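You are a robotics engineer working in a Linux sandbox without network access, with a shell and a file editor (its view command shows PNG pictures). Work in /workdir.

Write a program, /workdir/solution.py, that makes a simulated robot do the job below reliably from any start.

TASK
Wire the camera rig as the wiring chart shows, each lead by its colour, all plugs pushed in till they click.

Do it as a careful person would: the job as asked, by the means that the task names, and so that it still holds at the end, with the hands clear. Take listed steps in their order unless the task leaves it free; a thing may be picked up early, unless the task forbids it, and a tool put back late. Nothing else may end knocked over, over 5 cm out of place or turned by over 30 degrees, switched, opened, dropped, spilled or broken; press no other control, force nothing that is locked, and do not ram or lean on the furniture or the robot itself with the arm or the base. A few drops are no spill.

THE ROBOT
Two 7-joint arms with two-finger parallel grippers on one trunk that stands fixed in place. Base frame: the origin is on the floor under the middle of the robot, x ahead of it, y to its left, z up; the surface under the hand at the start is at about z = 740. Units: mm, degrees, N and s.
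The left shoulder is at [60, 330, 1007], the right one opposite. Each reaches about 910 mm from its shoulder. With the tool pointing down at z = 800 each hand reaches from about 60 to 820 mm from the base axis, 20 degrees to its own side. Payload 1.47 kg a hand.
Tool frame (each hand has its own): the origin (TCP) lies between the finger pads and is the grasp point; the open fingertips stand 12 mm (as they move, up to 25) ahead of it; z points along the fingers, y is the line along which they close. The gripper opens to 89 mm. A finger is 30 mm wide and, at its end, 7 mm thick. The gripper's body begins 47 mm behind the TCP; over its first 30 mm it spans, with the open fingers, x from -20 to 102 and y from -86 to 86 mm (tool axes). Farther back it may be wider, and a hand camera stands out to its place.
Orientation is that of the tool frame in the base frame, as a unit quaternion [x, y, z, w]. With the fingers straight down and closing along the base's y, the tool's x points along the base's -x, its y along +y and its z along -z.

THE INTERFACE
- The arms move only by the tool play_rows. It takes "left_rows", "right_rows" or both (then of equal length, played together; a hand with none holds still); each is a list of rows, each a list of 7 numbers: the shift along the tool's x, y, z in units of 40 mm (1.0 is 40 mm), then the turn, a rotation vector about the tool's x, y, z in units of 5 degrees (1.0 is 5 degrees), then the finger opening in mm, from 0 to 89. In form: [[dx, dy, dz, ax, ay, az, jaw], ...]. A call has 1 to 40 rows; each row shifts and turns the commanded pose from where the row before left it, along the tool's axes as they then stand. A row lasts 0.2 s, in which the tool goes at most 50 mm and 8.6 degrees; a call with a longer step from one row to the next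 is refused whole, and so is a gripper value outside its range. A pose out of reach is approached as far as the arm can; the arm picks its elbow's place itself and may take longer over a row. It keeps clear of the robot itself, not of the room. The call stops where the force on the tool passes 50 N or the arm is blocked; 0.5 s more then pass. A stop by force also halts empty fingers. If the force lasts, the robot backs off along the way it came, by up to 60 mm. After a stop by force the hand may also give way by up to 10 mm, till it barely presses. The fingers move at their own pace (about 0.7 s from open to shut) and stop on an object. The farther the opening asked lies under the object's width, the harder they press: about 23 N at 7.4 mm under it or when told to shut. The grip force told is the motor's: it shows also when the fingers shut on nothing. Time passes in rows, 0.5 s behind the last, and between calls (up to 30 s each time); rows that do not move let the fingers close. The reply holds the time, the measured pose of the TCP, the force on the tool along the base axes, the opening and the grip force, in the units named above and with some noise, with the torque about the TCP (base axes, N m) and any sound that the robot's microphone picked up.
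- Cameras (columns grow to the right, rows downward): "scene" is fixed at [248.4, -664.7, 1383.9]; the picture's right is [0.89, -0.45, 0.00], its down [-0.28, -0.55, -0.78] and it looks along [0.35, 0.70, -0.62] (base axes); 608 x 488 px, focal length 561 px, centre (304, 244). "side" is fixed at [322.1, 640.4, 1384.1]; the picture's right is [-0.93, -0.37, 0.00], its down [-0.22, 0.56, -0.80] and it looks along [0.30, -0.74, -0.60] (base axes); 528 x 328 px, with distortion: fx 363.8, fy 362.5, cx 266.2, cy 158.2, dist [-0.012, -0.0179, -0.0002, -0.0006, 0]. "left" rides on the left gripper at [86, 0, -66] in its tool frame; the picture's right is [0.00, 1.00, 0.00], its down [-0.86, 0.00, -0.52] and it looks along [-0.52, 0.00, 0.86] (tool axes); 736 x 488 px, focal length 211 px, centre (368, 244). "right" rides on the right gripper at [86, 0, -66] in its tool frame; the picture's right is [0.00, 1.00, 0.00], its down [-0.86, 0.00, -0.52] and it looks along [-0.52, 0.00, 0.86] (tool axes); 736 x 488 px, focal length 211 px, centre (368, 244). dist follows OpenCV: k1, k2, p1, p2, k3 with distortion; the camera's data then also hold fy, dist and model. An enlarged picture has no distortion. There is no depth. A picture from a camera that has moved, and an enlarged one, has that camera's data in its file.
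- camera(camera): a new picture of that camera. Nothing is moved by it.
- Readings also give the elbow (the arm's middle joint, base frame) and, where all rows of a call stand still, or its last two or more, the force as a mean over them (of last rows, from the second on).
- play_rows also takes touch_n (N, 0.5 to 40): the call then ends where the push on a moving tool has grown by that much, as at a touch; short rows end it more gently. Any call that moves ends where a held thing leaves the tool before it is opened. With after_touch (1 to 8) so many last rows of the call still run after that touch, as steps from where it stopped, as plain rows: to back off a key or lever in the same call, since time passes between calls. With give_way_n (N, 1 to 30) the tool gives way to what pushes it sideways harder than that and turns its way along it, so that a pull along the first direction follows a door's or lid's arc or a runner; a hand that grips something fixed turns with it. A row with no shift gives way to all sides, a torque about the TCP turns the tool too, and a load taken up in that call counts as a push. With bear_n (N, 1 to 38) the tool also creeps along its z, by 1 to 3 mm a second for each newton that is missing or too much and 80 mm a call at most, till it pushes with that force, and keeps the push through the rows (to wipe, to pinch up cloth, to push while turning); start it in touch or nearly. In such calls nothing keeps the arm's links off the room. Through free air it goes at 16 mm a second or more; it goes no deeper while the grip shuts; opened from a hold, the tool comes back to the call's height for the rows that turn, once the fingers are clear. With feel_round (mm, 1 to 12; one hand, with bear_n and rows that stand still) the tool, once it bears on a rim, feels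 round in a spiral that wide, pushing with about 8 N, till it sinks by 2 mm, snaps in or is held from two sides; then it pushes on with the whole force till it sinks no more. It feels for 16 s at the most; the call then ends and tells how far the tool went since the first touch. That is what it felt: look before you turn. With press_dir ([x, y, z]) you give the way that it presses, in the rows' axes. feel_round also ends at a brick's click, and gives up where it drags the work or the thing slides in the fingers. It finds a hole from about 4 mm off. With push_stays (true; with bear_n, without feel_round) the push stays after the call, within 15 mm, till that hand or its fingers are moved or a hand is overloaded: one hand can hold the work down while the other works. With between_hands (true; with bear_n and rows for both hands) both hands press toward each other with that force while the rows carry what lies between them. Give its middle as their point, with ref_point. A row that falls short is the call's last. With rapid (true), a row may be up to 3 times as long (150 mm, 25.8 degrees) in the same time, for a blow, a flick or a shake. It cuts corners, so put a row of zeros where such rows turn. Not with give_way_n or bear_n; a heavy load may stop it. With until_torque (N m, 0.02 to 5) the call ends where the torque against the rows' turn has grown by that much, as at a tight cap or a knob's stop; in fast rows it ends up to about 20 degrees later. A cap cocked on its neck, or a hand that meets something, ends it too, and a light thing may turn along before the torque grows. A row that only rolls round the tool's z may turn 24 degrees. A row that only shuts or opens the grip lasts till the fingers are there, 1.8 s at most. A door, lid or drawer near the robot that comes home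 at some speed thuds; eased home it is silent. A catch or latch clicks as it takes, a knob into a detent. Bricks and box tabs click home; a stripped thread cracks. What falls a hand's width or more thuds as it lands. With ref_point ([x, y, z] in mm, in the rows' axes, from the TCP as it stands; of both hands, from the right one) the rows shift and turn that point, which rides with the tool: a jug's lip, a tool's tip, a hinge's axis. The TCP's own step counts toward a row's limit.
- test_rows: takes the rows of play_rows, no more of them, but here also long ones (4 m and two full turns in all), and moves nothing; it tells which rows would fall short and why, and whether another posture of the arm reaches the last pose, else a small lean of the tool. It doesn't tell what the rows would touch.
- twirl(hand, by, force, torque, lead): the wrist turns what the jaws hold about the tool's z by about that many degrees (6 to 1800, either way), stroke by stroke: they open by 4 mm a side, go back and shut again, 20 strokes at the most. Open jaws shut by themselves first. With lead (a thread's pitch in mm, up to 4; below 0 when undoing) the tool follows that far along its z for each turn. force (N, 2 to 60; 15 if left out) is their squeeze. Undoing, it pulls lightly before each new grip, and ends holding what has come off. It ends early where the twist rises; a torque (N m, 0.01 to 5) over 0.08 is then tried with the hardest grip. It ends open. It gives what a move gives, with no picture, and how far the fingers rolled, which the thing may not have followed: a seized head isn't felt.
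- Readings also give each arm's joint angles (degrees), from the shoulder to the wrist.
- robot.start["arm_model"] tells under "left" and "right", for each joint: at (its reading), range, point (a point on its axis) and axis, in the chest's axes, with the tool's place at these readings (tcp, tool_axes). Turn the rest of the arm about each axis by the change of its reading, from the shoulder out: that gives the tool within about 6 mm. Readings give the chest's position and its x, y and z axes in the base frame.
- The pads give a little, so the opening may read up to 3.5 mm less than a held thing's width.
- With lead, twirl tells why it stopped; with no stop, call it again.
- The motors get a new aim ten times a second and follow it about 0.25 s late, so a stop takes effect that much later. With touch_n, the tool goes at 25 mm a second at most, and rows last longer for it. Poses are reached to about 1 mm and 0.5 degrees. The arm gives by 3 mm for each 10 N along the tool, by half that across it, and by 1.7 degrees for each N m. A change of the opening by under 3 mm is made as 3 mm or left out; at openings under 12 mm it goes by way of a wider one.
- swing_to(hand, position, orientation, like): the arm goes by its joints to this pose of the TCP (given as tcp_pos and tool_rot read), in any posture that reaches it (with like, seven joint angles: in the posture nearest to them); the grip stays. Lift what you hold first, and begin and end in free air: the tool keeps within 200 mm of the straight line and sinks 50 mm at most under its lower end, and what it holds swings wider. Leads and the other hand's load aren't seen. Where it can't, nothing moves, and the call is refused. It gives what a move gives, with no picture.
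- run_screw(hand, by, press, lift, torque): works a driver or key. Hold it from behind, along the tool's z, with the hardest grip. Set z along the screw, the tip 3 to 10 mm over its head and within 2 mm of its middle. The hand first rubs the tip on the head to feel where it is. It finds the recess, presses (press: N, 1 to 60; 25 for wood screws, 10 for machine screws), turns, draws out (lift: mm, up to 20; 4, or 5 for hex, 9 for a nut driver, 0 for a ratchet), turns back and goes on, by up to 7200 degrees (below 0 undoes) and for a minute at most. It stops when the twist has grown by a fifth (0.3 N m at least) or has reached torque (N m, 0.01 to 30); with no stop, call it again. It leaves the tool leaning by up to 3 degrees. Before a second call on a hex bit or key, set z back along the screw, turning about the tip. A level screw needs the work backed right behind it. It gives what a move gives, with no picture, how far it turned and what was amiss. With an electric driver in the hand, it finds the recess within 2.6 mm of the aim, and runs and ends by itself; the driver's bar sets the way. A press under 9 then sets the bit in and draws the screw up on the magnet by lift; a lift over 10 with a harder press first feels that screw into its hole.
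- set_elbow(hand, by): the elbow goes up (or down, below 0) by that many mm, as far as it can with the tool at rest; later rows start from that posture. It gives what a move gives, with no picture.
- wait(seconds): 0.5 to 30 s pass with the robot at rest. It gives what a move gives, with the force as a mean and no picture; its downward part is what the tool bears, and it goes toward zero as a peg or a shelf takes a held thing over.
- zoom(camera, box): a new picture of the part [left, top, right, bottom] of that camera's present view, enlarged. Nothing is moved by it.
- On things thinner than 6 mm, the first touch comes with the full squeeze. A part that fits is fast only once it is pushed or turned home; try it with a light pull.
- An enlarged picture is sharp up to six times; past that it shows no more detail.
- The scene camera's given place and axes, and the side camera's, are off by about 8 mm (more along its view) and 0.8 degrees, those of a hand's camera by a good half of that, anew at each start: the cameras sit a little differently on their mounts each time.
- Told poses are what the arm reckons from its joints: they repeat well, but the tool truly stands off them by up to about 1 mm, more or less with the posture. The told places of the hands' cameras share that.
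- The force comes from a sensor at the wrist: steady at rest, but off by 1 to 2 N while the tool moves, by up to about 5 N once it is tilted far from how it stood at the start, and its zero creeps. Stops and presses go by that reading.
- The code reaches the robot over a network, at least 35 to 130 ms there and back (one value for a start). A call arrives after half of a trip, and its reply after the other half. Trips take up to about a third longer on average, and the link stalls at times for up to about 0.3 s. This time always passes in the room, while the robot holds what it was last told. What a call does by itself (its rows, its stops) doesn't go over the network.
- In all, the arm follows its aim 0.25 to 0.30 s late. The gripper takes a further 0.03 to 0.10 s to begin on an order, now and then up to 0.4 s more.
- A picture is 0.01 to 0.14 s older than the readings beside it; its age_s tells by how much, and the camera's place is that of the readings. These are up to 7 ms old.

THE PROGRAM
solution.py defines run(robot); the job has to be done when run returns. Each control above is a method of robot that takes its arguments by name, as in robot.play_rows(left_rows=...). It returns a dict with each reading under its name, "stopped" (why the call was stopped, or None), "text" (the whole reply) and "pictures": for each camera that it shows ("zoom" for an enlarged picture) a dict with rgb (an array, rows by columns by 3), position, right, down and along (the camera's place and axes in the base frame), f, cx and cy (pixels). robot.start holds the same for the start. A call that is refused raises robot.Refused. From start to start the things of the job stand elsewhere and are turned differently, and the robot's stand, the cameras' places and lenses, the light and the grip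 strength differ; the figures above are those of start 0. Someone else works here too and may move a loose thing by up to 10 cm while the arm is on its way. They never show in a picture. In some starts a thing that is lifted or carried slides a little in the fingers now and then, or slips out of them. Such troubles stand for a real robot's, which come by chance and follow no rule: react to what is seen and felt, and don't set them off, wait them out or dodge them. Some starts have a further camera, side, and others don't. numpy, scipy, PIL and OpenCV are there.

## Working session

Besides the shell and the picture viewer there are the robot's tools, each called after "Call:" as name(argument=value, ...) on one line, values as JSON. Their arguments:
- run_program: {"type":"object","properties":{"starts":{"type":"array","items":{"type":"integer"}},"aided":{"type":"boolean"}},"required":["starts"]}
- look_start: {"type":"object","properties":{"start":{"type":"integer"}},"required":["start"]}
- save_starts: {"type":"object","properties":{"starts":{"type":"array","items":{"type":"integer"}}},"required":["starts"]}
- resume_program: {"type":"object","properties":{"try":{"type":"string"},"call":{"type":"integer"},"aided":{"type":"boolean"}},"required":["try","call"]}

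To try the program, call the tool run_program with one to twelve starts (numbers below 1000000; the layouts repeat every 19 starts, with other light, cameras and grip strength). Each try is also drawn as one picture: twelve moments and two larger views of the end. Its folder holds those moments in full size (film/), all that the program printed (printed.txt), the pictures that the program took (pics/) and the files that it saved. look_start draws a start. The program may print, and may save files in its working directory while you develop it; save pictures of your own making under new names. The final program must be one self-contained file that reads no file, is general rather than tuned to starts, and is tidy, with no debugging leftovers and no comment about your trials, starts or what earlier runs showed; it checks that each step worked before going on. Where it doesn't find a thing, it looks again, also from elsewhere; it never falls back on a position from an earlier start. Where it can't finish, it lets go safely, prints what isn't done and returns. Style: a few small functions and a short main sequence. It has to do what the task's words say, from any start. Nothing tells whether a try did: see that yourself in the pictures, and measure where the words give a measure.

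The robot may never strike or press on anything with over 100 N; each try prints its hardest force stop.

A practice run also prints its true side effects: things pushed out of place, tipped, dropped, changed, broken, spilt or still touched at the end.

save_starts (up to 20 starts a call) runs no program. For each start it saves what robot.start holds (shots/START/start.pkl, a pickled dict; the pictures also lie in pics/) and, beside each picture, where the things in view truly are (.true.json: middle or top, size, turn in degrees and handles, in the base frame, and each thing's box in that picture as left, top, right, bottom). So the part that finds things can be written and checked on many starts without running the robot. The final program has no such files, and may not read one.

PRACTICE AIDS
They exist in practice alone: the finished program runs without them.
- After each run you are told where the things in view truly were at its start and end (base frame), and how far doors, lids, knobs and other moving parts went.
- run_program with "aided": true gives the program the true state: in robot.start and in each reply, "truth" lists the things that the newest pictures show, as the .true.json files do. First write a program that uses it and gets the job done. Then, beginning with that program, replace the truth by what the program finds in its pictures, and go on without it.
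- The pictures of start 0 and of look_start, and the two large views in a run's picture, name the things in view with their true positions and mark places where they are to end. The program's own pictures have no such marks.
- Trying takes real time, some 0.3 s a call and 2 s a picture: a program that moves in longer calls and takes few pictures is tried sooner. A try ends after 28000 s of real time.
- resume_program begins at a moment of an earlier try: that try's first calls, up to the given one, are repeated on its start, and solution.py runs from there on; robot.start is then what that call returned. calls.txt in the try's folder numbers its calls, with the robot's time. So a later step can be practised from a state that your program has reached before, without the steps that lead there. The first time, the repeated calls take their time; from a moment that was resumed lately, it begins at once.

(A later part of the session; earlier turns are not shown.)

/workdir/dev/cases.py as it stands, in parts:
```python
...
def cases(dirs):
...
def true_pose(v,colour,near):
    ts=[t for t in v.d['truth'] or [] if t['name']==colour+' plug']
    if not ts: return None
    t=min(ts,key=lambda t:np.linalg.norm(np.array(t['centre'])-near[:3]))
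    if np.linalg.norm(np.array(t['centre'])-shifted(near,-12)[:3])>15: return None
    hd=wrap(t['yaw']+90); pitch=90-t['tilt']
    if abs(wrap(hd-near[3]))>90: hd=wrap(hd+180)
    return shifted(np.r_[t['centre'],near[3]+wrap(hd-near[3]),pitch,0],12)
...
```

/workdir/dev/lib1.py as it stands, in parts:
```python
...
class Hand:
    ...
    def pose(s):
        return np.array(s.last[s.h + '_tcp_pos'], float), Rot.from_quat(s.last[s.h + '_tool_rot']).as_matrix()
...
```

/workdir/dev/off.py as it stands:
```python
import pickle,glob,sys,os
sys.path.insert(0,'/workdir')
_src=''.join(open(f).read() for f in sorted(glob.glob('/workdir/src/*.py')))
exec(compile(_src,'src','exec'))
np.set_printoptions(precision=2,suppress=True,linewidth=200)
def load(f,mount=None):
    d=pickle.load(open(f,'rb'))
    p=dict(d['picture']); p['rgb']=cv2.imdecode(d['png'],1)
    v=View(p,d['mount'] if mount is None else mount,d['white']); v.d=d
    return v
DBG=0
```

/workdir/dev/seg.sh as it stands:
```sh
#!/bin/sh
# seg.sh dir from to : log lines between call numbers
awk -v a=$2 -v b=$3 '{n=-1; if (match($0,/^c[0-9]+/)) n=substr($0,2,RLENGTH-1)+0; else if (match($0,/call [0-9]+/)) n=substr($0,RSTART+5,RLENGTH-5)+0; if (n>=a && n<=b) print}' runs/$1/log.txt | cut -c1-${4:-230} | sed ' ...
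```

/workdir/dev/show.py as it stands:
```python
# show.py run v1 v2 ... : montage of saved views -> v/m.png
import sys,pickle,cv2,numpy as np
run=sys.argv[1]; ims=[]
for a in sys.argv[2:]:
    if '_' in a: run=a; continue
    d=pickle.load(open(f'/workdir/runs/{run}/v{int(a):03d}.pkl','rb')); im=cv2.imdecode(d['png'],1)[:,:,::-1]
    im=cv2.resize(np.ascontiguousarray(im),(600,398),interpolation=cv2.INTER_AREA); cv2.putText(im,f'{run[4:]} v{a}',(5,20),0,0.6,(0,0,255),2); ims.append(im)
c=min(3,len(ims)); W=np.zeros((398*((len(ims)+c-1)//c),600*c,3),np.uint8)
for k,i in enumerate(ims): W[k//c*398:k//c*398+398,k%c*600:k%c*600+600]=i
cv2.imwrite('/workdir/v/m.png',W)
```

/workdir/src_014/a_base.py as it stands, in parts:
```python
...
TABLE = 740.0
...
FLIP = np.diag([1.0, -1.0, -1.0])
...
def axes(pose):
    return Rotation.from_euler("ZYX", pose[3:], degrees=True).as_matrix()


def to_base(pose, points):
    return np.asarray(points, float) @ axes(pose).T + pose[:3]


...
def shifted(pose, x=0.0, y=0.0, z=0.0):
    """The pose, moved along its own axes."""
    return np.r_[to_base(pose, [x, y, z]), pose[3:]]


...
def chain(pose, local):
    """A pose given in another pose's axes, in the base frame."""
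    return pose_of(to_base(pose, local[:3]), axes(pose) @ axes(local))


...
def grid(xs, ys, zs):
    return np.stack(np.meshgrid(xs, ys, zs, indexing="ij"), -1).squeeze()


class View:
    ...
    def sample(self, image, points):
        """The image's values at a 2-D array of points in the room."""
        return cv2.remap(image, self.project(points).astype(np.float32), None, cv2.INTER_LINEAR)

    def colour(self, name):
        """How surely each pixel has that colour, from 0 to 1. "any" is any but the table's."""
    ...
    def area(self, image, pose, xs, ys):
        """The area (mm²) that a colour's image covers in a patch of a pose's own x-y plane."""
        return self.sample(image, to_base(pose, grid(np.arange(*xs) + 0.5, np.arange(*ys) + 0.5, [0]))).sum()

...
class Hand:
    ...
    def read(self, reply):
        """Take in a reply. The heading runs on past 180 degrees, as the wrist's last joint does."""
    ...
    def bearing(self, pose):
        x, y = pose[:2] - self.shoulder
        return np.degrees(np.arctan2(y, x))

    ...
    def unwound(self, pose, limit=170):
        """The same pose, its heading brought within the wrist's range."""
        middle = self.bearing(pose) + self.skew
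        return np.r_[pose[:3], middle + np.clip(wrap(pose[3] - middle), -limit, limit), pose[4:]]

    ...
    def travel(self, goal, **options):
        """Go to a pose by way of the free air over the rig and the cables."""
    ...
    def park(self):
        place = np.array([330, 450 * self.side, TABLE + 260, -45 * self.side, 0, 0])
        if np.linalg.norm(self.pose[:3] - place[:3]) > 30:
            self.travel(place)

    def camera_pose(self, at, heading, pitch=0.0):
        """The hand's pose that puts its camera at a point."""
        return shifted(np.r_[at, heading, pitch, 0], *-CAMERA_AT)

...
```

```bash
cd /workdir && sh dev/seg.sh 014_start72 355 470 170 | grep -v "pull free" | head -60; python dev/show.py 014_start72 58 59 61 62 67 72
```

```text
 [v056] right call 357 blue plug [687.0, -253.0, 790.0] hd 0.0 tilt 90 local [ 79.4 -1. -93.5]
c357 check (CAMERA B, DATA) [ 0.2 -0.9 -0.1 -0.2 0. 0.2]
 [v057] right call 360 
c360 overview blue ((1.44, [346.6 40.3 746.3 100. 0. 0. ]))
c360 == blue (SWITCH, LAN 3) [346.6 40.3 746.3 100. 0. 0. ] right
 [v058] right call 364 blue plug [349.0, 28.0, 746.0] hd 99.0 tilt 90 local [ 87.5 -1.4 -111.6]
c364 inspect [347.2 40.4 747. 99.2 1. -0. ] 0.91 (0.91, 0.77, 0.55)
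c364 crowding 0.00 0.00 0.00 True
 [v059] right call 368 blue plug [349.0, 28.0, 746.0] hd 99.0 tilt 90 local [ 6.8 0.6 -107.4]
c368 pick [347. 40.3 747.5 99.3 0.5 1.3] 0.00 [0.1 0.1] 0.00
 [v060] right call 371 
c371 overview blue ((1.40, [346.6 40.3 746.3 100. 0. 0. ]))
c371 == blue (SWITCH, LAN 3) [346.6 40.3 746.3 100. 0. 0. ] right
 [v061] right call 375 blue plug [349.0, 28.0, 746.0] hd 99.0 tilt 90 local [ 87.4 -0.7 -112.1]
c375 inspect [347.3 40.1 747.1 99.2 0.9 0.1] 0.91 (0.91, 0.90, 0.58)
c375 crowding 0.00 0.00 0.00 True
 [v062] right call 379 blue plug [349.0, 28.0, 746.0] hd 99.0 tilt 90 local [ 7.5 -0.3 -106.9]
c379 pick [347.1 40.2 746.7 99.1 -0. 1.3] 0.00 [0.1 0.1] 0.00
 [v063] right call 382 
c382 overview blue ((1.29, [343.6 44.8 746.3 100. 0. 0. ]))
c382 == blue (SWITCH, LAN 3) [343.6 44.8 746.3 100. 0. 0. ] right
 [v064] right call 386 blue plug [349.0, 28.0, 746.0] hd 99.0 tilt 90 local [ 81.9 -2.5 -111.5]
c386 inspect [347.3 40.5 747. 99.2 1.2 -0.5] 0.91 (0.91, 0.80, 0.76)
c386 crowding 0.00 0.00 0.00 True
c391 touch 0.10 [ 0.3 -1.5 0.2]
c393 grip 0.10 [ 0.6 -1.4 0.1] 14.40
 [v065] right call 403 
c403 overview blue ((1.34, [387.1 68.8 746.3 100. 0. 0. ]))
c403 == blue (SWITCH, LAN 3) [387.1 68.8 746.3 100. 0. 0. ] right
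 [v066] right call 407 blue plug [392.0, 51.0, 746.0] hd 101.0 tilt 90 local [ 81.5 -2.4 -112.2]
c407 inspect [389.8 63.3 746.8 100.9 3.6 -0.1] 0.91 (0.89, 0.91, 0.70)
c407 crowding 0.00 0.00 0.00 True
 [v067] right call 411 blue plug [392.0, 51.0, 746.0] hd 101.0 tilt 90 local [ 6.1 1.2 -107.4]
c411 pick [389.7 63.5 747.9 100.9 -0.5 0.3] 0.00 [-0.4 -0.4] 0.00
 [v068] right call 414 
c414 overview blue ()
 [v069] right call 417 
c417 overview blue ()
 [v070] right call 420 
c420 overview blue ((1.29, [391.6 64.3 746.3 100. 0. 0. ]))
c420 == blue (SWITCH, LAN 3) [391.6 64.3 746.3 100. 0. 0. ] right
 [v071] right call 424 blue plug [392.0, 51.0, 746.0] hd 101.0 tilt 90 local [ 86.7 1.4 -112.4]
c424 inspect [389.8 63.3 747. 100.9 0.6 0.1] 0.91 (0.91, 0.92, 0.50)
c424 crowding 0.00 0.00 0.00 True
 [v072] right call 428 blue plug [392.0, 51.0, 746.0] hd 101.0 tilt 90 local [ 6.8 0. -107.2]
c428 pick [389.7 63.3 747.3 100.9 0.2 0.6] 0.00 [0. 0.] 0.00
 [v073] left call 432 
c432 overview orange ((1.18, [ 343.6 99.7 746.3 -100. 0. 0. ]), (1.14, [392.5 110. 746.3 -90. 0. 0. ]), (0.64, [385. 401.7 746.3 130. 0. 0. ]))
c432 == orange (TRIGGER, OUT 3) [392.5 110. 746.3 -90. 0. 0. ] left
 [v074] left call 436 orange plug [394.0, 123.0, 747.0] hd -95.0 tilt 90 local [ 86.7 1.1 -111.3]
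c436 inspect [392.3 111.2 744.4 -94.6 3.5 0. ] 0.71 (0.71, 0.69, 0.51)
c436 crowding 2.51 0.00 0.00 True
 [v075] left call 440 orange plug [394.0, 123.0, 747.0] hd -95.0 tilt 90 local [ 7.3 0.9 -106.6]
c440 pick [392.3 111.2 744.8 -94.5 3.9 0. ] 0.72 [-0.2 0.2] 0.00
c446 touch 0.00 [-0.4 -0.9 0.2]
c448 grip -0.10 [-0.3 -0.8 -0.4] 13.00
c448 held [ 18.8 -0. -18.5 -0. -0.4 -0. ]
 [v076] left call 452 orange plug [661.0, 99.0, 817.0] hd -1.0 tilt 90 local [ 8.5 0.6 -18.2]
c452 in hand [ 19.1 -0. -18.1 -0. -0.4 0. ] 0.98
 call 455 t=799.5 left [675.2, 99.1, 808.1] F=[-1.1, -0.7, -0.5] heard=None stop= the force on the tool changed by as much as was asked; the commanded pose now lies on
```

View /workdir/v/m.png

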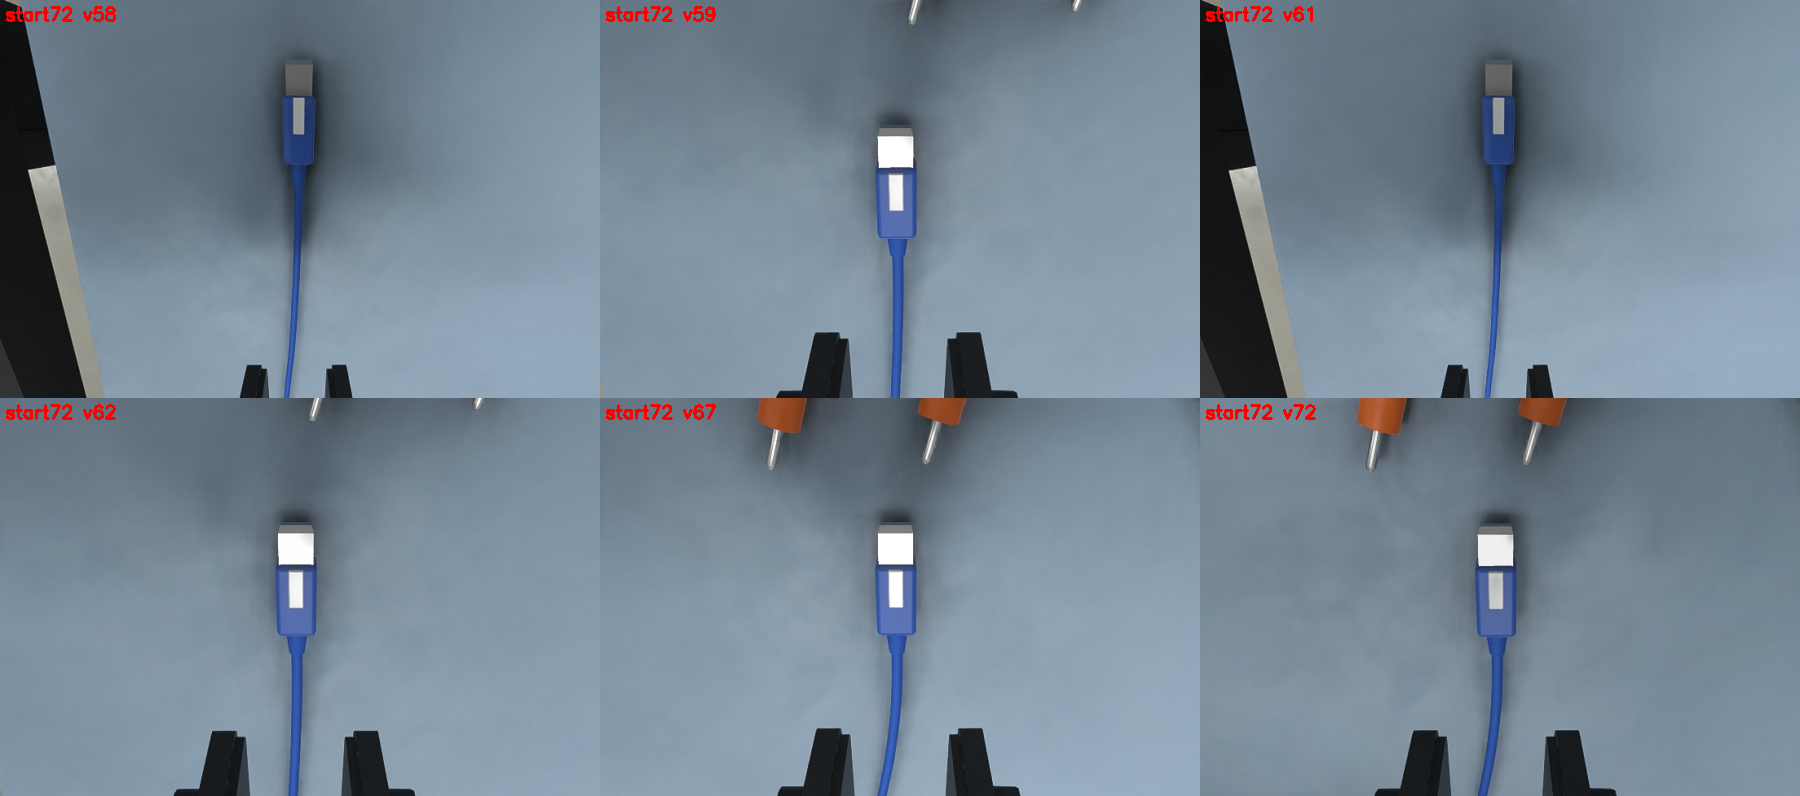

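```bash
cd /workdir && cat dev/t_chk.py | head -40; cat dev/cases.py | head -60
```

```text
exec(open('dev/off.py').read()); exec(open('dev/cases.py').read())
cv2.setNumThreads(1)
ims=[];R=[]
leads = {key: colour for colour, keys in WIRING.items() for key in keys}
for d in sorted(sum([glob.glob(a) for a in sys.argv[1:]],[])):
    for l in open(d+'/log.txt'):
        m=re.match(r'  \[v(\d+)\]',l)
        if m: f=f'{d}/v{m[1]}.pkl'
        m=re.match(r'c\d+ check \((.*?), (.*?)\) (\S+)',l)
        if m:
            key=(m[1],m[2]); c=leads[key]; v=load(f)
            at=v.d['args'][0][0]; hd=v.d['pose'][3]
            port=shifted(np.r_[at,hd,0,0],20)
            L=sight_in_port(v,c,port)
            if (L is None)!=(m[3]=='None') or L is not None and (L[0]<-1.5 or abs(L[3])>4 or abs(L[1])>2.5 or L[0]>2.5):
                print(f[5:],key,m[3],L); ims.append(overlay(v,port if L is None else chain(port,L),c in SQUARE,half=40))
sheet(ims[:21],7,'v/m2.png')
# collect in-hand and pick cases from logs
import re
def nums(s): return [float(x) for x in re.findall(r'-?\d+\.?\d*(?:e-?\d+)?',s)]
def cases(dirs):
    H,P=[],[]
    for d in dirs:
        L=open(d+'/log.txt').read().split('\n'); views=[]
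        for i,l in enumerate(L):
            m=re.match(r'  \[v(\d+)\]',l)
            if m: views.append(f'{d}/v{m[1]}.pkl')
            if ' == ' in l: colour=l.split()[2]
            if re.match(r'c\d+ held',l): held=np.array(nums(l.split('held')[1]))
            if re.match(r'c\d+ inspect',l): ins=np.array(nums(l.split('inspect')[1])[:6])
            if re.match(r'c\d+ pick',l): P.append((views[-2],views[-1],colour,ins,np.array(nums(l.split('pick')[1])[:6])))
            if ' in hand ' in l: H.append((views[-1],colour,held,np.array(nums(l.split('in hand')[1])[:6])))
    return H,P
def true_pose(v,colour,near):
    ts=[t for t in v.d['truth'] or [] if t['name']==colour+' plug']
    if not ts: return None
    t=min(ts,key=lambda t:np.linalg.norm(np.array(t['centre'])-near[:3]))
    if np.linalg.norm(np.array(t['centre'])-shifted(near,-12)[:3])>15: return None
    hd=wrap(t['yaw']+90); pitch=90-t['tilt']
    if abs(wrap(hd-near[3]))>90: hd=wrap(hd+180)
    return shifted(np.r_[t['centre'],near[3]+wrap(hd-near[3]),pitch,0],12)
def overlay(v,pose,square,sc=2,half=26,pts=None):
    c=v.project(shifted(pose,-12)[:3]); r=int(half*v.f/np.linalg.norm(v.at-pose[:3])); k=220/r
    M=np.array([[k,0,220-k*c[0]],[0,k,220-k*c[1]]])
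    im=cv2.warpAffine((255*(v.rgb/255)**0.7).astype(np.uint8)[:,:,::-1].copy(),M,(440,440),flags=cv2.INTER_CUBIC)
    for p in plug_parts(v,pose,square):
        h=cv2.convexHull(np.round((v.project(p)*k+M[:,2])*16).astype(np.int32)); cv2.polylines(im,[h],True,(255,0,255),1,cv2.LINE_AA,4)
    return im[:,90:350]
def sheet(ims,cols,out='v/m.png'):
    h,w=ims[0].shape[:2]; W=np.zeros((h*((len(ims)+cols-1)//cols),w*cols,3),np.uint8)
    for k,i in enumerate(ims): W[k//cols*h:k//cols*h+h,k%cols*w:k%cols*w+w]=i
    cv2.imwrite(out,W)
```

```bash
cd /workdir && cat dev/off.py; cat > dev/t_hue.py <<'EOF'
exec(open('dev/off.py').read()); exec(open('dev/cases.py').read())
cv2.setNumThreads(1)
dirs=sorted(sum([glob.glob('runs/'+a) for a in sys.argv[1:]],[]))
H,P=cases(dirs)
out={}
def rec(f,c,pose,kind):
    v=load(f); t=true_pose(v,c,pose)
    if t is None: return
    pts=to_base(shifted(pose,z=6.2),grid(np.arange(-25,-17.),np.arange(-3,3.1),[0]))
    px=np.median(v.sample(v.rgb,pts).reshape(-1,3),0); r,g,b=np.log((px+4)/(v.white+4))
    out.setdefault(c,[]).append((np.degrees(np.arctan2(b-g,r-g)),np.hypot(r-g,b-g),v.area(v.colour(c),pose,(-26,-2),(-5,5)),v.area(v.colour(c),pose,(-38,-2),(-8,8)),kind,f[5:],px,v.white))
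for a,b,c,ins,p in P:
    if c.islower(): rec(a,c,ins,'ins'); rec(b,c,p,'pick')
for f,c,held,seen in H:
    rec(f,c,chain(load(f).d['pose'],seen),'held')
for c,R in out.items():
    A=np.array([r[:4] for r in R]); print(c,len(R)); print(np.round(np.percentile(A,[0,2,10,50,90,98,100],axis=0).T,2).tolist())
    for r in sorted(R,key=lambda r:r[2])[:6]: print('   ',np.round(r[:4],2).tolist(),*r[4:])
EOF
python dev/t_hue.py '013_*' '014_*'
```

```text
import pickle,glob,sys,os
sys.path.insert(0,'/workdir')
_src=''.join(open(f).read() for f in sorted(glob.glob('/workdir/src/*.py')))
exec(compile(_src,'src','exec'))
np.set_printoptions(precision=2,suppress=True,linewidth=200)
def load(f,mount=None):
    d=pickle.load(open(f,'rb'))
    p=dict(d['picture']); p['rgb']=cv2.imdecode(d['png'],1)
    v=View(p,d['mount'] if mount is None else mount,d['white']); v.d=d
    return v
DBG=0
yellow 148
[[-79.41, -78.99, -78.28, -76.73, -70.18, -66.67, -65.59], [0.78, 0.81, 0.94, 1.39, 1.6, 1.74, 1.83], [198.5, 238.12, 239.84, 240.0, 240.0, 240.0, 240.0], [347.1, 396.06, 399.12, 407.68, 436.78, 451.93, 453.75]]
    [-78.62, 1.67, 198.5, 347.1] pick 013_start53/v036.pkl [202.08 168.65  35.27] [111. 130. 153.]
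    [-75.11, 1.22, 233.04, 435.18] held 014_start74/v037.pkl [40.96 32.04  8.  ] [121. 133. 144.]
    [-65.96, 0.8, 237.79, 439.67] held 013_start55/v027.pkl [96.51 84.24 46.02] [116. 142. 168.]
    [-76.4, 1.38, 238.14, 419.4] held 013_start42/v037.pkl [62.02 50.9  11.9 ] [128. 148. 165.]
    [-65.59, 0.78, 238.32, 430.91] held 014_start62/v037.pkl [86.62 74.16 42.52] [102. 122. 148.]
    [-73.91, 1.15, 238.55, 435.53] held 014_start74/v032.pkl [46.07 35.91 10.29] [121. 133. 144.]
blue 161
[[73.53, 82.38, 89.18, 113.2, 120.7, 124.46, 125.42], [0.18, 0.2, 0.24, 0.47, 0.6, 0.64, 0.65], [17.7, 49.85, 77.12, 144.56, 162.14, 163.41, 169.12], [176.25, 205.81, 231.37, 377.97, 401.66, 407.86, 413.73]]
    [100.03, 0.31, 17.7, 204.15] pick 014_start72/v072.pkl [ 84.75 103.9  158.96] [115. 133. 148.]
    [103.85, 0.34, 40.57, 247.45] pick 014_start72/v062.pkl [ 87.41 110.27 173.04] [115. 133. 148.]
    [103.76, 0.35, 40.62, 246.55] pick 014_start72/v059.pkl [ 88.18 111.23 175.  ] [115. 133. 148.]
    [104.3, 0.34, 48.31, 239.99] pick 014_start72/v067.pkl [ 91.97 116.28 182.2 ] [115. 133. 148.]
    [73.56, 0.18, 56.04, 176.25] held 013_start43/v018.pkl [70.86 74.27 97.35] [124. 137. 149.]
    [73.53, 0.2, 56.74, 193.27] held 014_start71/v060.pkl [54.55 62.26 88.87] [ 92. 111. 129.]
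orange 154
[[-50.53, -50.25, -47.85, -44.59, -34.89, -32.92, -31.08], [0.78, 0.85, 0.89, 1.13, 1.25, 1.34, 1.39], [179.14, 205.06, 215.6, 240.0, 240.0, 240.0, 240.0], [367.14, 389.6, 401.67, 408.62, 424.32, 433.11, 439.4]]
    [-41.55, 1.09, 179.14, 367.14] held 013_start44/v048.pkl [60.17 26.73 12.06] [137. 149. 161.]
    [-41.16, 1.04, 198.63, 390.28] held 014_start57/v062.pkl [53.75 25.83 12.14] [121. 137. 147.]
    [-45.02, 1.1, 202.51, 405.73] held 013_start44/v052.pkl [68.95 32.15 13.7 ] [142. 154. 165.]
    [-36.95, 0.92, 204.99, 391.36] held 013_start51/v026.pkl [73.75 38.12 22.23] [131. 149. 162.]
    [-43.76, 1.14, 206.23, 404.54] held 014_start74/v062.pkl [42.94 18.58  7.09] [121. 133. 144.]
    [-38.02, 1.02, 206.92, 405.09] held 013_start41/v029.pkl [59.6  28.06 15.71] [127. 144. 167.]
green 169
[[-134.61, -133.94, -132.84, -129.97, -118.56, -114.37, -105.59], [0.34, 0.42, 0.49, 0.79, 0.95, 0.99, 1.0], [75.58, 100.56, 117.46, 149.62, 163.4, 171.47, 176.53], [229.18, 282.22, 335.25, 380.55, 395.52, 412.42, 423.11]]
    [-105.59, 0.35, 75.58, 229.18] held 013_start43/v049.pkl [64.9  79.37 60.62] [124. 137. 149.]
    [-110.05, 0.34, 82.57, 261.69] held 013_start53/v046.pkl [68.67 91.15 76.97] [111. 130. 153.]
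    [-114.05, 0.42, 96.4, 244.95] held 014_start65/v050.pkl [56.95 79.38 61.09] [127. 147. 169.]
    [-118.73, 0.41, 98.89, 319.12] held 013_start53/v045.pkl [56.94 82.61 66.64] [111. 130. 153.]
    [-115.28, 0.42, 103.51, 273.46] held 014_start65/v045.pkl [67.98 95.18 73.88] [127. 147. 169.]
    [-126.27, 0.67, 105.14, 332.47] held 013_start44/v034.pkl [20.89 36.14 21.23] [137. 149. 161.]
```

```bash
cd /workdir && for s in 014_start57 014_start58 014_start59 014_start61 014_start62 014_start63 014_start64 014_start65 014_start71 014_start72 014_start74; do echo $s; awk '/SHORT/ && $2>60' runs/$s/log.txt | cut -c1-190 | sed 's/  */ /g' | head -12; done; head -c 1200 runs/014_start62/calls.txt
```

```text
014_start57
014_start58
014_start59
014_start61
014_start62
 call 420 SHORT right [662.4 -0.1 815.1 0.2 -0.3 0. ] [ 5. -7.5 -1.1 -0.6 -0. 0.9] [-0.9 -0.3 0. ]
 call 426 SHORT right [662.4 -0.1 811.1 0.2 -0.3 0. ] [ 5. -7.4 3.6 -1. -0. 1. ] [-0.4 0.1 -0.4]
 call 432 SHORT right [662.4 1.9 813.1 0.2 -0.3 0. ] [ 4.8 -8.8 -0.5 -0.9 -0.2 0.9] [-0.7 0. -0.5]
 call 444 SHORT right [662.4 -0.1 817.1 0.2 -0.3 0. ] [ 4.9 -8.3 -3.9 -0.5 -0. 0.7] [-0.7 -0.1 -0.3]
 call 450 SHORT right [662.4 -0.1 809.1 0.2 -0.3 0. ] [ 3.5 -6.5 4.6 -1. -0.3 1. ] [-0.3 -0.1 -0.1]
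 call 468 SHORT right [662.5 -0.1 814.9 0.2 -0.7 0. ] [ 4.7 -6.9 -2.1 -0.9 -0.2 0.5] [-0.9 -0.1 -0.2]
 call 480 SHORT right [662.5 1.9 812.9 0.2 -0.7 0. ] [ 4.8 -8.7 -1.5 -1.1 -0.1 0.4] [-2.1 -0.5 -0.2]
 call 481 SHORT right [663.7 -0.3 812.5 -0.1 -0.7 0.1] [ 3.5 -6.4 -1.1 -0.8 -0.1 0.3] [-1.8 -0.4 -0.2]
 call 482 SHORT right [663.7 -0.3 812.5 -0.1 -0.7 0.1] [ 3.5 -6.4 -1.1 -0.8 -0.1 0.3] [-1.9 -0.5 -0.1]
 call 483 SHORT right [663.7 -0.3 812.5 -0.1 -0.7 0.1] [ 3.5 -6.4 -1.1 -0.8 -0.1 0.3] [-1.8 -0.5 -0.2]
 call 484 SHORT right [663.7 -0.3 812.5 -0.1 -0.7 0.1] [ 3.5 -6.4 -1.1 -0.8 -0.1 0.3] [-1.8 -0.4 -0.2]
 call 485 SHORT right [686.5 1.9 812.9 0.2 -0.7 0. ] [-19.3 -8.6 -1.6 -1. -0.1 0.3] [-1.8 -0.3 -0.3]
014_start63
 call 286 SHORT right [682.4 -37.5 828.6 0.1 1.4 -0.2] [ -0.4 -1.3 -14.1 0. 0. 0. ] [-0.1 -0.2 0.5]
 call 287 SHORT right [683. -38.6 854.5 0.1 1.4 -0.2] [ -0.1 -2.2 -26.4 -0. 0. 0. ] [-0.1 -0.2 0.3]
 call 288 SHORT right [683.9 -40.6 868.1 0.1 1.4 -0.2] [ -2. 0.3 -28.8 -0.5 -0.1 0.1] [-0.3 -0.2 0.7]
 call 289 SHORT right [681.9 -40.3 865. -0.3 1.3 -0.1] [ 0. -0.8 -13.5 0. 0. 0. ] [-0.3 -0.5 0.1]
014_start64
014_start65
014_start71
014_start72
014_start74
 call 282 SHORT right [701.1 -38.1 809.2 0.1 3.2 0.2] [-24. -0. 0. 0. 0. 0.] [ 0.2 -0.1 -0.8]
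 call 295 SHORT right [685.2 -40.8 863.4 0.4 2.2 1.2] [ -1.7 -0.5 -27.2 -0. 0. 0. ] [ 0.4 -0.6 -0.5]
 call 296 SHORT right [685. -42.1 876.2 0.4 2.2 1.2] [ -1.3 -0.3 -28.4 0. -0. 0.1] [ 0.7 -0.3 -0.4]
 call 297 SHORT right [683.7 -42.4 865. 0.4 2.2 1.3] [-0.3 -1.6 -6.1 -0.5 -0.1 0.4] [ 0.8 -0.7 -0.4]
1 4.2 s play_rows
2 5.6 s play_rows
3 6.4 s play_rows
4 6.5 s camera
5 9.7 s play_rows
6 10.5 s play_rows
7 12.2 s play_rows
8 12.2 s zoom
9 14.2 s play_rows
10 15.0 s play_rows
11 15.1 s zoom
12 17.7 s play_rows
13 18.5 s play_rows
14 18.6 s zoom
15 21.0 s play_rows
16 22.0 s play_rows
17 22.8 s play_rows
18 22.9 s zoom
19 25.0 s play_rows
20 25.8 s play_rows
21 25.9 s zoom
22 28.4 s play_rows
23 29.2 s play_rows
24 29.3 s zoom
25 33.6 s play_rows
26 38.2 s play_rows
27 39.1 s play_rows
28 39.9 s play_rows
29 39.9 s zoom
30 42.1 s play_rows
31 42.9 s play_rows
32 43.0 s zoom
33 45.5 s play_rows
34 46.3 s play_rows
35 46.4 s zoom
36 49.1 s play_rows
37 49.9 s play_rows
38 50.7 s play_rows
39 50.8 s zoom
40 52.9 s play_rows
41 53.7 s play_rows
42 53.8 s zoom
43 56.2 s play_rows
44 57.0 s play_rows
45 57.1 s zoom
46 61.0 s play_rows
47 63.9 s play_rows
48 64.8 s play_rows
49 64.8 s zoom
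50 69.7 s play_rows
51 73.9 s play_rows
52 75.7 s play_rows
53 76.5 s play_rows
54 76.6 s zoom
55 78.7 s play_rows
56 79.5 s play_rows
57 80.7 s play_rows
58 82.4 s play_rows
59 85.3 s play_rows
60 86.1 s play_rows
61 87.5 s play_rows
62 90.0 s play_rows
63 101.2 s play_rows
64 105.0 s play_rows
65 10
```

```bash
cd /workdir && cat src/a_base.py > solution.py && cat >> solution.py <<'EOF'

def run(robot):
    np.set_printoptions(precision=1, suppress=True, linewidth=200)
    s = robot.start
    print({k: s[k] for k in s if k.startswith('right')})
    if 'arm_model' in s: print([j['range'] for j in s['arm_model']['right']['joints']] if 'joints' in s['arm_model']['right'] else s['arm_model']['right'])
    rows = [[0, 0.1, 0, 0, 0, 0, 0], [0, 0.1, 0, 0, 0, 0, 0], [0, 0, -0.5, 0, 0, 0, 0], [0, 0, -0.5, 0, 0, 0, 0]]
    print(robot.test_rows(right_rows=rows)['text'])
    r = robot.play_rows(right_rows=rows[:2]); print(r['text'])
    for by in (60, -120, -60):
        try:
            r = robot.set_elbow(hand='right', by=by); print(by, r['right_joint angles'], r['right_elbow'], r['right_tcp_pos'], r['text'][:200])
            print(robot.test_rows(right_rows=rows)['text'])
        except robot.Refused as e: print(by, e)
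EOF
```

```text
(no output)
```

Call:
resume_program(try="014_start63", call=286)

```text
start 63: the program ran to its end; ended at 520 s after 8 calls; force stops 0; side effects: rig green lead b is still touched; picture: runs/015_start63/film.png
truly, at the start (base frame, mm): yellow lead middle [642.0, 134.0, 743.0]; yellow plug middle [582.0, -14.0, 746.0], turned 163.0 degrees; yellow plug middle [624.0, -27.0, 746.0], turned 163.0 degrees; green lead middle [564.0, -317.0, 743.0]; green plug middle [588.0, -163.0, 746.0], turned -14.0 degrees; green plug middle [628.0, -165.0, 746.0], turned -19.0 degrees; orange lead middle [536.0, 259.0, 743.0]; orange plug middle [491.0, 103.0, 746.0], turned 172.0 degrees; orange plug middle [535.0, 97.0, 746.0], turned 172.0 degrees; blue lead middle [462.0, -212.0, 743.0]; blue plug middle [515.0, -53.0, 746.0], turned -26.0 degrees; blue plug middle [548.0, -86.0, 746.0], turned -15.0 degrees
truly, at the end (base frame, mm): yellow lead middle [535.0, 195.0, 762.0]; yellow plug middle [688.0, 90.0, 790.0], turned -90.0 degrees; yellow plug middle [688.0, 293.0, 790.0], turned -90.0 degrees; green lead middle [548.0, -181.0, 752.0]; green plug middle [418.0, -94.0, 746.0], turned 13.0 degrees; green plug middle [687.0, -39.0, 790.0], turned -88.0 degrees; orange lead middle [391.0, 257.0, 743.0]; orange plug middle [343.0, 104.0, 747.0], turned 163.0 degrees; orange plug middle [390.0, 93.0, 747.0], turned 174.0 degrees; blue lead middle [362.0, -226.0, 743.0]; blue plug middle [342.0, -54.0, 746.0], turned 4.0 degrees; blue plug middle [399.0, -79.0, 746.0], turned -6.0 degrees; wiring chart middle [914.0, 33.0, 873.0], turned -91.0 degrees
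: [79.26, -33.6, -44.28, 116.36, -22.74, 89.17, -139.51], 'range': [[-175.0, 175.0], [-116.0, 118.0], [-175.0, 175.0], [-3.0, 181.0], [-175.0, 175.0], [-95.0, 178.0], [-175.0, 175.0]], 'point': [[60.0, -330.0, 0.0], [60.0, -330.0, 0.0], [29.8, -489.3, 244.0], [71.6, -465.4, 264.8], [352.2, -264.9, 331.3], [352.2, -264.9, 331.3], [409.9, -215.6, 234.2]], 'axis': [[0.0, 0.0, 1.0], [-0.9825, 0.1864, 0.0], [-0.1032, -0.5437, 0.8329], [-0.595, 0.7048, 0.3863], [0.76, 0.6498, -0.0148], [-0.6498, 0.7601, -0.0001], [-0.0002, -0.0003, -1.0]], 'slides': [False, False, False, False, False, False, False], 'tcp': [409.9, -215.6, 84.4], 'tool_axes': [[-1.0, -0.0007, 0.0002], [-0.0007, 1.0, -0.0003], [-0.0002, -0.0003, -1.0]]}
every row is in reach
t: 516.3
left_tcp_pos: [331.7, 450.1, 1001.8]
left_tool_rot: [0.923, -0.385, -0.002, 0.0]
left_ft_force: [-1.1, 0.3, -0.2]
left_moment: [-0.05, -0.15, 0.03]
left_gripper_width: 21.6
left_gripper_force: 0.1
left_joint angles: [27.5, -48.1, -38.0, 141.1, -27.7, 81.5, -40.8]
left_elbow: [-94.0, 447.1, 1233.1]
right_tcp_pos: [681.6, -39.1, 814.3]
right_tool_rot: [1.0, 0.009, -0.009, -0.005]
right_ft_force: [7.0, 11.8, 0.3]
right_moment: [0.32, -0.13, 0.27]
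right_gripper_width: 14.3
right_gripper_force: 23.8
right_joint angles: [173.9, -84.1, -90.4, 55.3, -83.7, 93.2, 48.4]
right_elbow: [355.0, -309.2, 1037.0]
right joints allow a turn about the tool's z of: [120.0, -220.0]
chest position: [0.2, 0.3, 1006.8]
chest axes: [[1.0, 0.0, -0.0003], [0.0, 1.0, -0.0003], [0.0003, 0.0003, 1.0]]
60 [175.3, -74.8, -108.4, 56.0, -65.8, 84.1, 46.5] [350.0, -304.0, 1068.0] [681.9, -39.3, 814.3] t: 517.6
left_tcp_pos: [331.7, 450.1, 1001.9]
left_tool_rot: [0.923, -0.385, -0.003, 0.0]
left_ft_force: [-1.1, 0.3, -0.3]
left_moment: [-0.04, -0.16, 0.03]
left_gripper_width: 21.6
left_gripper_force
every row is in reach
-120 [175.6, -94.3, -70.7, 55.4, -103.5, 103.5, 47.8] [356.1, -303.1, 1002.0] [681.6, -39.2, 814.3] t: 519.2
left_tcp_pos: [331.7, 450.1, 1001.9]
left_tool_rot: [0.923, -0.385, -0.002, 0.0]
left_ft_force: [-0.9, 0.2, -0.3]
left_moment: [-0.02, -0.12, 0.03]
left_gripper_width: 21.6
left_gripper_force
every row is in reach
-60 [175.6, -94.3, -70.7, 55.5, -103.5, 103.5, 47.8] [356.1, -303.1, 1002.0] [681.6, -39.2, 814.3] t: 520.2
left_tcp_pos: [331.6, 450.1, 1001.9]
left_tool_rot: [0.923, -0.385, -0.002, 0.0]
left_ft_force: [-1.0, 0.5, -0.2]
left_moment: [-0.07, -0.14, 0.03]
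left_gripper_width: 21.6
left_gripper_force
every row is in reach
```

```bash
cd /workdir && cat src/a_base.py > solution.py && cat >> solution.py <<'EOF'

_read = Hand.read
def _r(self, reply):
    _read(self, reply); self.q = np.array(reply[self.name + '_joint angles']); self.elbow = np.array(reply[self.name + '_elbow'])
Hand.read = _r

def run(robot):
    np.set_printoptions(precision=0, suppress=True, linewidth=200)
    L, R = Hand(robot, 'left'), Hand(robot, 'right')
    L.park(); h = R
    def show(t): print(f'{t:9s}', h.pose[:4], h.q, h.elbow)
    def cycle(x, y, hd, py, fix):
        h.travel(h.camera_pose([470, -20, TABLE + 330], 0, -28)); show('overview')
        if fix == 'up':
            h.read(robot.set_elbow(hand=h.name, by=200)); show('up')
        if fix == 'swing':
            q = Rotation.from_matrix(axes(h.pose) @ FLIP).as_quat()
            try:
                r = robot.swing_to(hand=h.name, position=[float(v) for v in h.pose[:3]], orientation=[float(v) for v in q], like=[float(-h.side*h.bearing(h.pose)), 0, 0, 110, 0, 80, float(h.q[6])])
                h.read(r); show('swing'); print(r['t'])
            except robot.Refused as e: print(e)
        p = h.unwound(np.array([x, y, 765., hd, 0, 0]), 150)
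        h.travel(h.camera_pose([x, y, 925], p[3])); show('inspect')
        h.travel(p + [0, 0, 40, 0, 0, 0]); show('pick')
        h.travel(h.unwound(np.array([640, py, 865., 0, 0, 0]))); show('port')
    show('start'); h.park(); show('park')
    for fix in (None, 'up', 'swing'):
        print('----', fix)
        for x, y, hd, py in [(450, -100, 90, -37), (350, -60, 100, -114), (350, 100, -95, -267), (400, 120, -95, 0)]:
            cycle(x, y, hd, py, fix)
        h.park(); show('park')
    h.read(robot.set_elbow(hand=h.name, by=200)); show('up')
    cycle(450, -100, 90, -37, None)
    cycle(350, 100, -95, 0, None)
EOF
```

```text
(no output)
```

Call:
run_program(starts=[63], aided=true)

```text
start 63: the program ran to its end; ended at 235 s after 112 calls; force stops 0; side effects: none; picture: runs/016_start63/film.png
truly, at the start (base frame, mm): yellow lead middle [642.0, 134.0, 743.0]; yellow plug middle [582.0, -14.0, 746.0], turned 163.0 degrees; yellow plug middle [624.0, -27.0, 746.0], turned 163.0 degrees; green lead middle [564.0, -317.0, 743.0]; green plug middle [588.0, -163.0, 746.0], turned -14.0 degrees; green plug middle [628.0, -165.0, 746.0], turned -19.0 degrees; orange lead middle [536.0, 259.0, 743.0]; orange plug middle [491.0, 103.0, 746.0], turned 172.0 degrees; orange plug middle [535.0, 97.0, 746.0], turned 172.0 degrees; blue lead middle [462.0, -212.0, 743.0]; blue plug middle [515.0, -53.0, 746.0], turned -26.0 degrees; blue plug middle [548.0, -86.0, 746.0], turned -15.0 degrees
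truly, at the end (base frame, mm): yellow lead middle [642.0, 134.0, 743.0]; yellow plug middle [582.0, -14.0, 746.0], turned 163.0 degrees; yellow plug middle [624.0, -27.0, 746.0], turned 163.0 degrees; green lead middle [564.0, -317.0, 743.0]; green plug middle [588.0, -163.0, 746.0], turned -14.0 degrees; green plug middle [628.0, -165.0, 746.0], turned -19.0 degrees; orange lead middle [536.0, 259.0, 743.0]; orange plug middle [491.0, 103.0, 746.0], turned 172.0 degrees; orange plug middle [535.0, 97.0, 746.0], turned 172.0 degrees; blue lead middle [462.0, -212.0, 743.0]; blue plug middle [515.0, -53.0, 746.0], turned -26.0 degrees; blue plug middle [548.0, -86.0, 746.0], turned -15.0 degrees; wiring chart middle [914.0, 33.0, 873.0], turned -91.0 degrees
   90.] [ 12.  -1.   8. 137.   0.  44. -70.] [ 105. -313. 1301.]
pick      [ 450. -100.  805.   90.] [ 18.  12.  13. 132.  -4.  36. -56.] [ 163. -285. 1283.]
port      [641. -36. 865.   0.] [27. 42. -0. 74.  0. 65. 26.] [ 269. -224. 1190.]
overview  [424. -20. 970.  -0.] [ 44. -10.   3. 135. -32.  39.  69.] [  58. -328. 1305.]
swing     [424. -20. 969.  -0.] [ 44. -10.   3. 135. -32.  40.  69.] [  58. -328. 1305.]
163.8
inspect   [ 364. -145.  858.  100.] [ 60. -13. -29. 149.  -9.  43. -62.] [  71. -363. 1303.]
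pick      [349. -60. 805. 100.] [ 65.   3. -22. 144.   2.  33. -59.] [ 105. -279. 1297.]
port      [ 639. -113.  863.    0.] [ 48.  40. -37.  85.  26.  63.   5.] [ 233. -187. 1203.]
overview  [425. -20. 970.   0.] [ 94. -14. -44. 133. -44.  46.  77.] [  99. -360. 1301.]
swing     [425. -20. 970.  -0.] [ 41. -10.   5. 135. -31.  39.  68.] [  57. -326. 1305.]
179.6
inspect   [316. 179. 859. -66.] [ 52.  26.  13. 102.  -7.  53. 134.] [ 158. -186. 1248.]
pick      [351. 100. 805. -66.] [ 46.  23.  10. 116.  -6.  42. 127.] [ 164. -208. 1258.]
port      [ 640. -266.  866.    0.] [ 4. 28.  3. 97. -1. 56.  7.] [ 242. -315. 1242.]
overview  [426. -19. 968.  -0.] [ 25. -10.  22. 134. -28.  39.  67.] [  49. -314. 1304.]
swing     [426. -20. 969.  -0.] [ 41.  -9.   6. 134. -32.  40.  69.] [  60. -323. 1305.]
193.7
inspect   [368. 201. 859. -68.] [ 52.  34.  11.  88.  -7.  59. 132.] [ 182. -161. 1219.]
pick      [400. 120. 805. -69.] [ 45.  30.   9. 105.  -6.  46. 126.] [ 188. -190. 1236.]
port      [641.   1. 866.   0.] [ 21.  47.  14.  67. -11.  68.  35.] [ 287. -230. 1171.]
park      [ 327. -449.  999.   45.] [-12. -38.  -9. 144.  -6.  73. -63.] [ -76. -309. 1271.]
up        [ 327. -449.  999.   45.] [-12. -37.  -9. 144.  -6.  73. -63.] [ -75. -309. 1271.]
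overview  [426. -20. 971.   0.] [-25. -28.  68. 135.  12.  36.  37.] [ -30. -235. 1274.]
inspect   [ 450. -187.  859.   90.] [ -8.  -1.  28. 138.   1.  44. -70.] [ 103. -311. 1301.]
pick      [450. -99. 805.  90.] [  0.  14.  30. 131. -11.  37. -52.] [ 176. -303. 1280.]
port      [640. -37. 865.  -0.] [ 17.  42.  14.  75. -11.  64.  33.] [ 280. -249. 1191.]
overview  [425. -21. 971.  -0.] [ 26. -11.  20. 135. -26.  38.  64.] [  45. -317. 1304.]
inspect   [320. 181. 858. -70.] [ 41.  28.  25. 100. -14.  54. 142.] [ 181. -194. 1243.]
pick      [350. 100. 805. -70.] [ 32.  24.  25. 116. -15.  43. 136.] [ 187. -224. 1254.]
port      [641.  -1. 866.   0.] [ 13.  49.  28.  67. -22.  70.  40.] [ 300. -251. 1165.]
```

```bash
cd /workdir && head -62 runs/016_start63/printed.txt
```

```text
start     [ 410. -215. 1092.  180.] [  79.  -34.  -44.  116.  -23.   89. -140.] [  72. -465. 1272.]
park      [ 329. -450. 1000.   45.] [ 23. -47. -36. 142. -25.  80. -43.] [ -97. -429. 1239.]
---- None
overview  [424. -19. 970.  -0.] [ 20. -11.  25. 135. -25.  38.  64.] [  43. -312. 1304.]
inspect   [ 450. -186.  858.   90.] [ 28.  -1.  -8. 138.  -0.  44. -70.] [ 105. -314. 1301.]
pick      [ 450. -100.  805.   90.] [ 33.  12.  -2. 132.   1.  36. -60.] [ 156. -271. 1283.]
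port      [640. -36. 864.   0.] [ 37.  43. -15.  74.  12.  65.  21.] [ 256. -199. 1188.]
overview  [424. -22. 970.   0.] [ 63. -11. -15. 135. -37.  41.  72.] [  70. -340. 1304.]
inspect   [ 365. -145.  858.  100.] [ 87. -21. -57. 148. -24.  46. -50.] [ 100. -409. 1291.]
pick      [350. -61. 804. 100.] [ 99.   6. -55. 144.   9.  33. -64.] [  94. -266. 1296.]
port      [ 641. -114.  865.    0.] [ 59.  49. -56.  83.  42.  70.  -3.] [ 222. -146. 1176.]
overview  [424. -20. 971.  -0.] [ 146.   44. -106.  134.   36.   42.   19.] [ -73. -180. 1227.]
inspect   [358. 186. 858. -95.] [111.  62. -78.  90.  62.  79. 121.] [  14.  -64. 1133.]
pick      [350.  99. 804. -95.] [120.  62. -78. 112.  66.  70. 111.] [ -26.  -77. 1137.]
port      [ 641. -267.  866.    0.] [ 53.  46. -62.  94.  44.  67. -20.] [ 233. -176. 1193.]
overview  [425. -20. 970.  -0.] [ 142.   53. -105.  133.   47.   48.   12.] [ -86. -150. 1194.]
inspect   [408. 206. 859. -95.] [ 99.  68. -78.  75.  66.  85. 122.] [  67.  -49. 1105.]
pick      [400. 120. 804. -95.] [110.  68. -79. 100.  70.  76. 110.] [  16.  -53. 1107.]
port      [640.   2. 865.   0.] [ 62.  64. -65.  64.  55.  82.   7.] [ 230. -112. 1117.]
park      [ 330. -450.  998.   45.] [ 115.   43. -148.  142.   22.   78.  -91.] [  15. -165. 1251.]
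---- up
overview  [423. -21. 971.  -0.] [ 133.   79. -110.  130.   69.   69.   -1.] [ -97.  -88. 1080.]
up        [423. -21. 971.   0.] [ 158.   27. -114.  136.    9.   35.   39.] [ -28. -243. 1278.]
inspect   [ 449. -187.  859.   90.] [ 144.    2. -124.  138.    3.   43.  -72.] [ 101. -306. 1301.]
pick      [ 449. -100.  805.   90.] [ 158.  -20. -127.  131.  -26.   40.  -41.] [ 196. -341. 1271.]
port      [640. -37. 864.  -0.] [ 175.  -53. -129.   73.  -40.   72.   47.] [ 315. -309. 1159.]
overview  [426. -20. 972.   0.] [111. -20. -59. 132. -52.  52.  82.] [ 128. -381. 1292.]
up        [426. -20. 972.   0.] [102. -16. -52. 132. -47.  48.  79.] [ 111. -369. 1298.]
inspect   [ 365. -146.  858.  100.] [110. -49. -75. 145. -54.  65. -28.] [ 182. -512. 1208.]
pick      [350. -60. 805. 100.] [137. -42. -94. 139. -57.  54. -16.] [ 243. -427. 1220.]
port      [ 640. -114.  864.   -0.] [ 163.  -48. -126.   83.  -41.   70.   43.] [ 302. -359. 1178.]
overview  [424. -20. 971.   0.] [105. -17. -54. 132. -49.  49.  81.] [ 116. -375. 1296.]
up        [424. -20. 971.   0.] [ 94. -14. -44. 133. -45.  46.  77.] [  99. -362. 1300.]
inspect   [390. 177. 859. 243.] [  21.   43.   49.   89.  -35.   64. -166.] [ 256. -214. 1198.]
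pick      [349. 101. 805. 243.] [   9.   34.   51.  115.  -36.   48. -163.] [ 241. -260. 1233.]
port      [ 640. -267.  865.   -0.] [-0. 28.  8. 97. -4. 56.  9.] [ 243. -324. 1242.]
overview  [423. -20. 970.   0.] [ 18. -12.  28. 135. -25.  38.  64.] [  40. -311. 1303.]
up        [423. -20. 970.   0.] [ 19. -12.  27. 135. -25.  38.  64.] [  40. -311. 1303.]
inspect   [376. 203. 859. -74.] [ 37.  39.  30.  86. -21.  61. 146.] [ 220. -178. 1207.]
pick      [400. 120. 806. -74.] [ 26.  33.  30. 104. -21.  48. 141.] [ 226. -218. 1227.]
port      [641.  -1. 864.   0.] [  8.  51.  36.  66. -29.  71.  43.] [ 308. -262. 1157.]
park      [ 328. -449. 1000.   45.] [-40. -38.  12. 144.   8.  74. -77.] [ -39. -232. 1270.]
---- swing
overview  [425. -19. 969.  -0.] [-40. -58.  75. 132.  51.  51.  10.] [ -91. -136. 1176.]
swing     [426. -20. 969.  -0.] [ -3. -14.  48. 135. -16.  37.  58.] [  24. -289. 1300.]
149.7
inspect   [ 450. -186.  859.   90.] [ 12.  -1.   8. 137.   0.  44. -70.] [ 105. -313. 1301.]
pick      [ 450. -100.  805.   90.] [ 18.  12.  13. 132.  -4.  36. -56.] [ 163. -285. 1283.]
port      [641. -36. 865.   0.] [27. 42. -0. 74.  0. 65. 26.] [ 269. -224. 1190.]
overview  [424. -20. 970.  -0.] [ 44. -10.   3. 135. -32.  39.  69.] [  58. -328. 1305.]
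swing     [424. -20. 969.  -0.] [ 44. -10.   3. 135. -32.  40.  69.] [  58. -328. 1305.]
163.8
inspect   [ 364. -145.  858.  100.] [ 60. -13. -29. 149.  -9.  43. -62.] [  71. -363. 1303.]
pick      [349. -60. 805. 100.] [ 65.   3. -22. 144.   2.  33. -59.] [ 105. -279. 1297.]
port      [ 639. -113.  863.    0.] [ 48.  40. -37.  85.  26.  63.   5.] [ 233. -187. 1203.]
overview  [425. -20. 970.   0.] [ 94. -14. -44. 133. -44.  46.  77.] [  99. -360. 1301.]
swing     [425. -20. 970.  -0.] [ 41. -10.   5. 135. -31.  39.  68.] [  57. -326. 1305.]
179.6
inspect   [316. 179. 859. -66.] [ 52.  26.  13. 102.  -7.  53. 134.] [ 158. -186. 1248.]
pick      [351. 100. 805. -66.] [ 46.  23.  10. 116.  -6.  42. 127.] [ 164. -208. 1258.]
port      [ 640. -266.  866.    0.] [ 4. 28.  3. 97. -1. 56.  7.] [ 242. -315. 1242.]
overview  [426. -19. 968.  -0.] [ 25. -10.  22. 134. -28.  39.  67.] [  49. -314. 1304.]
```

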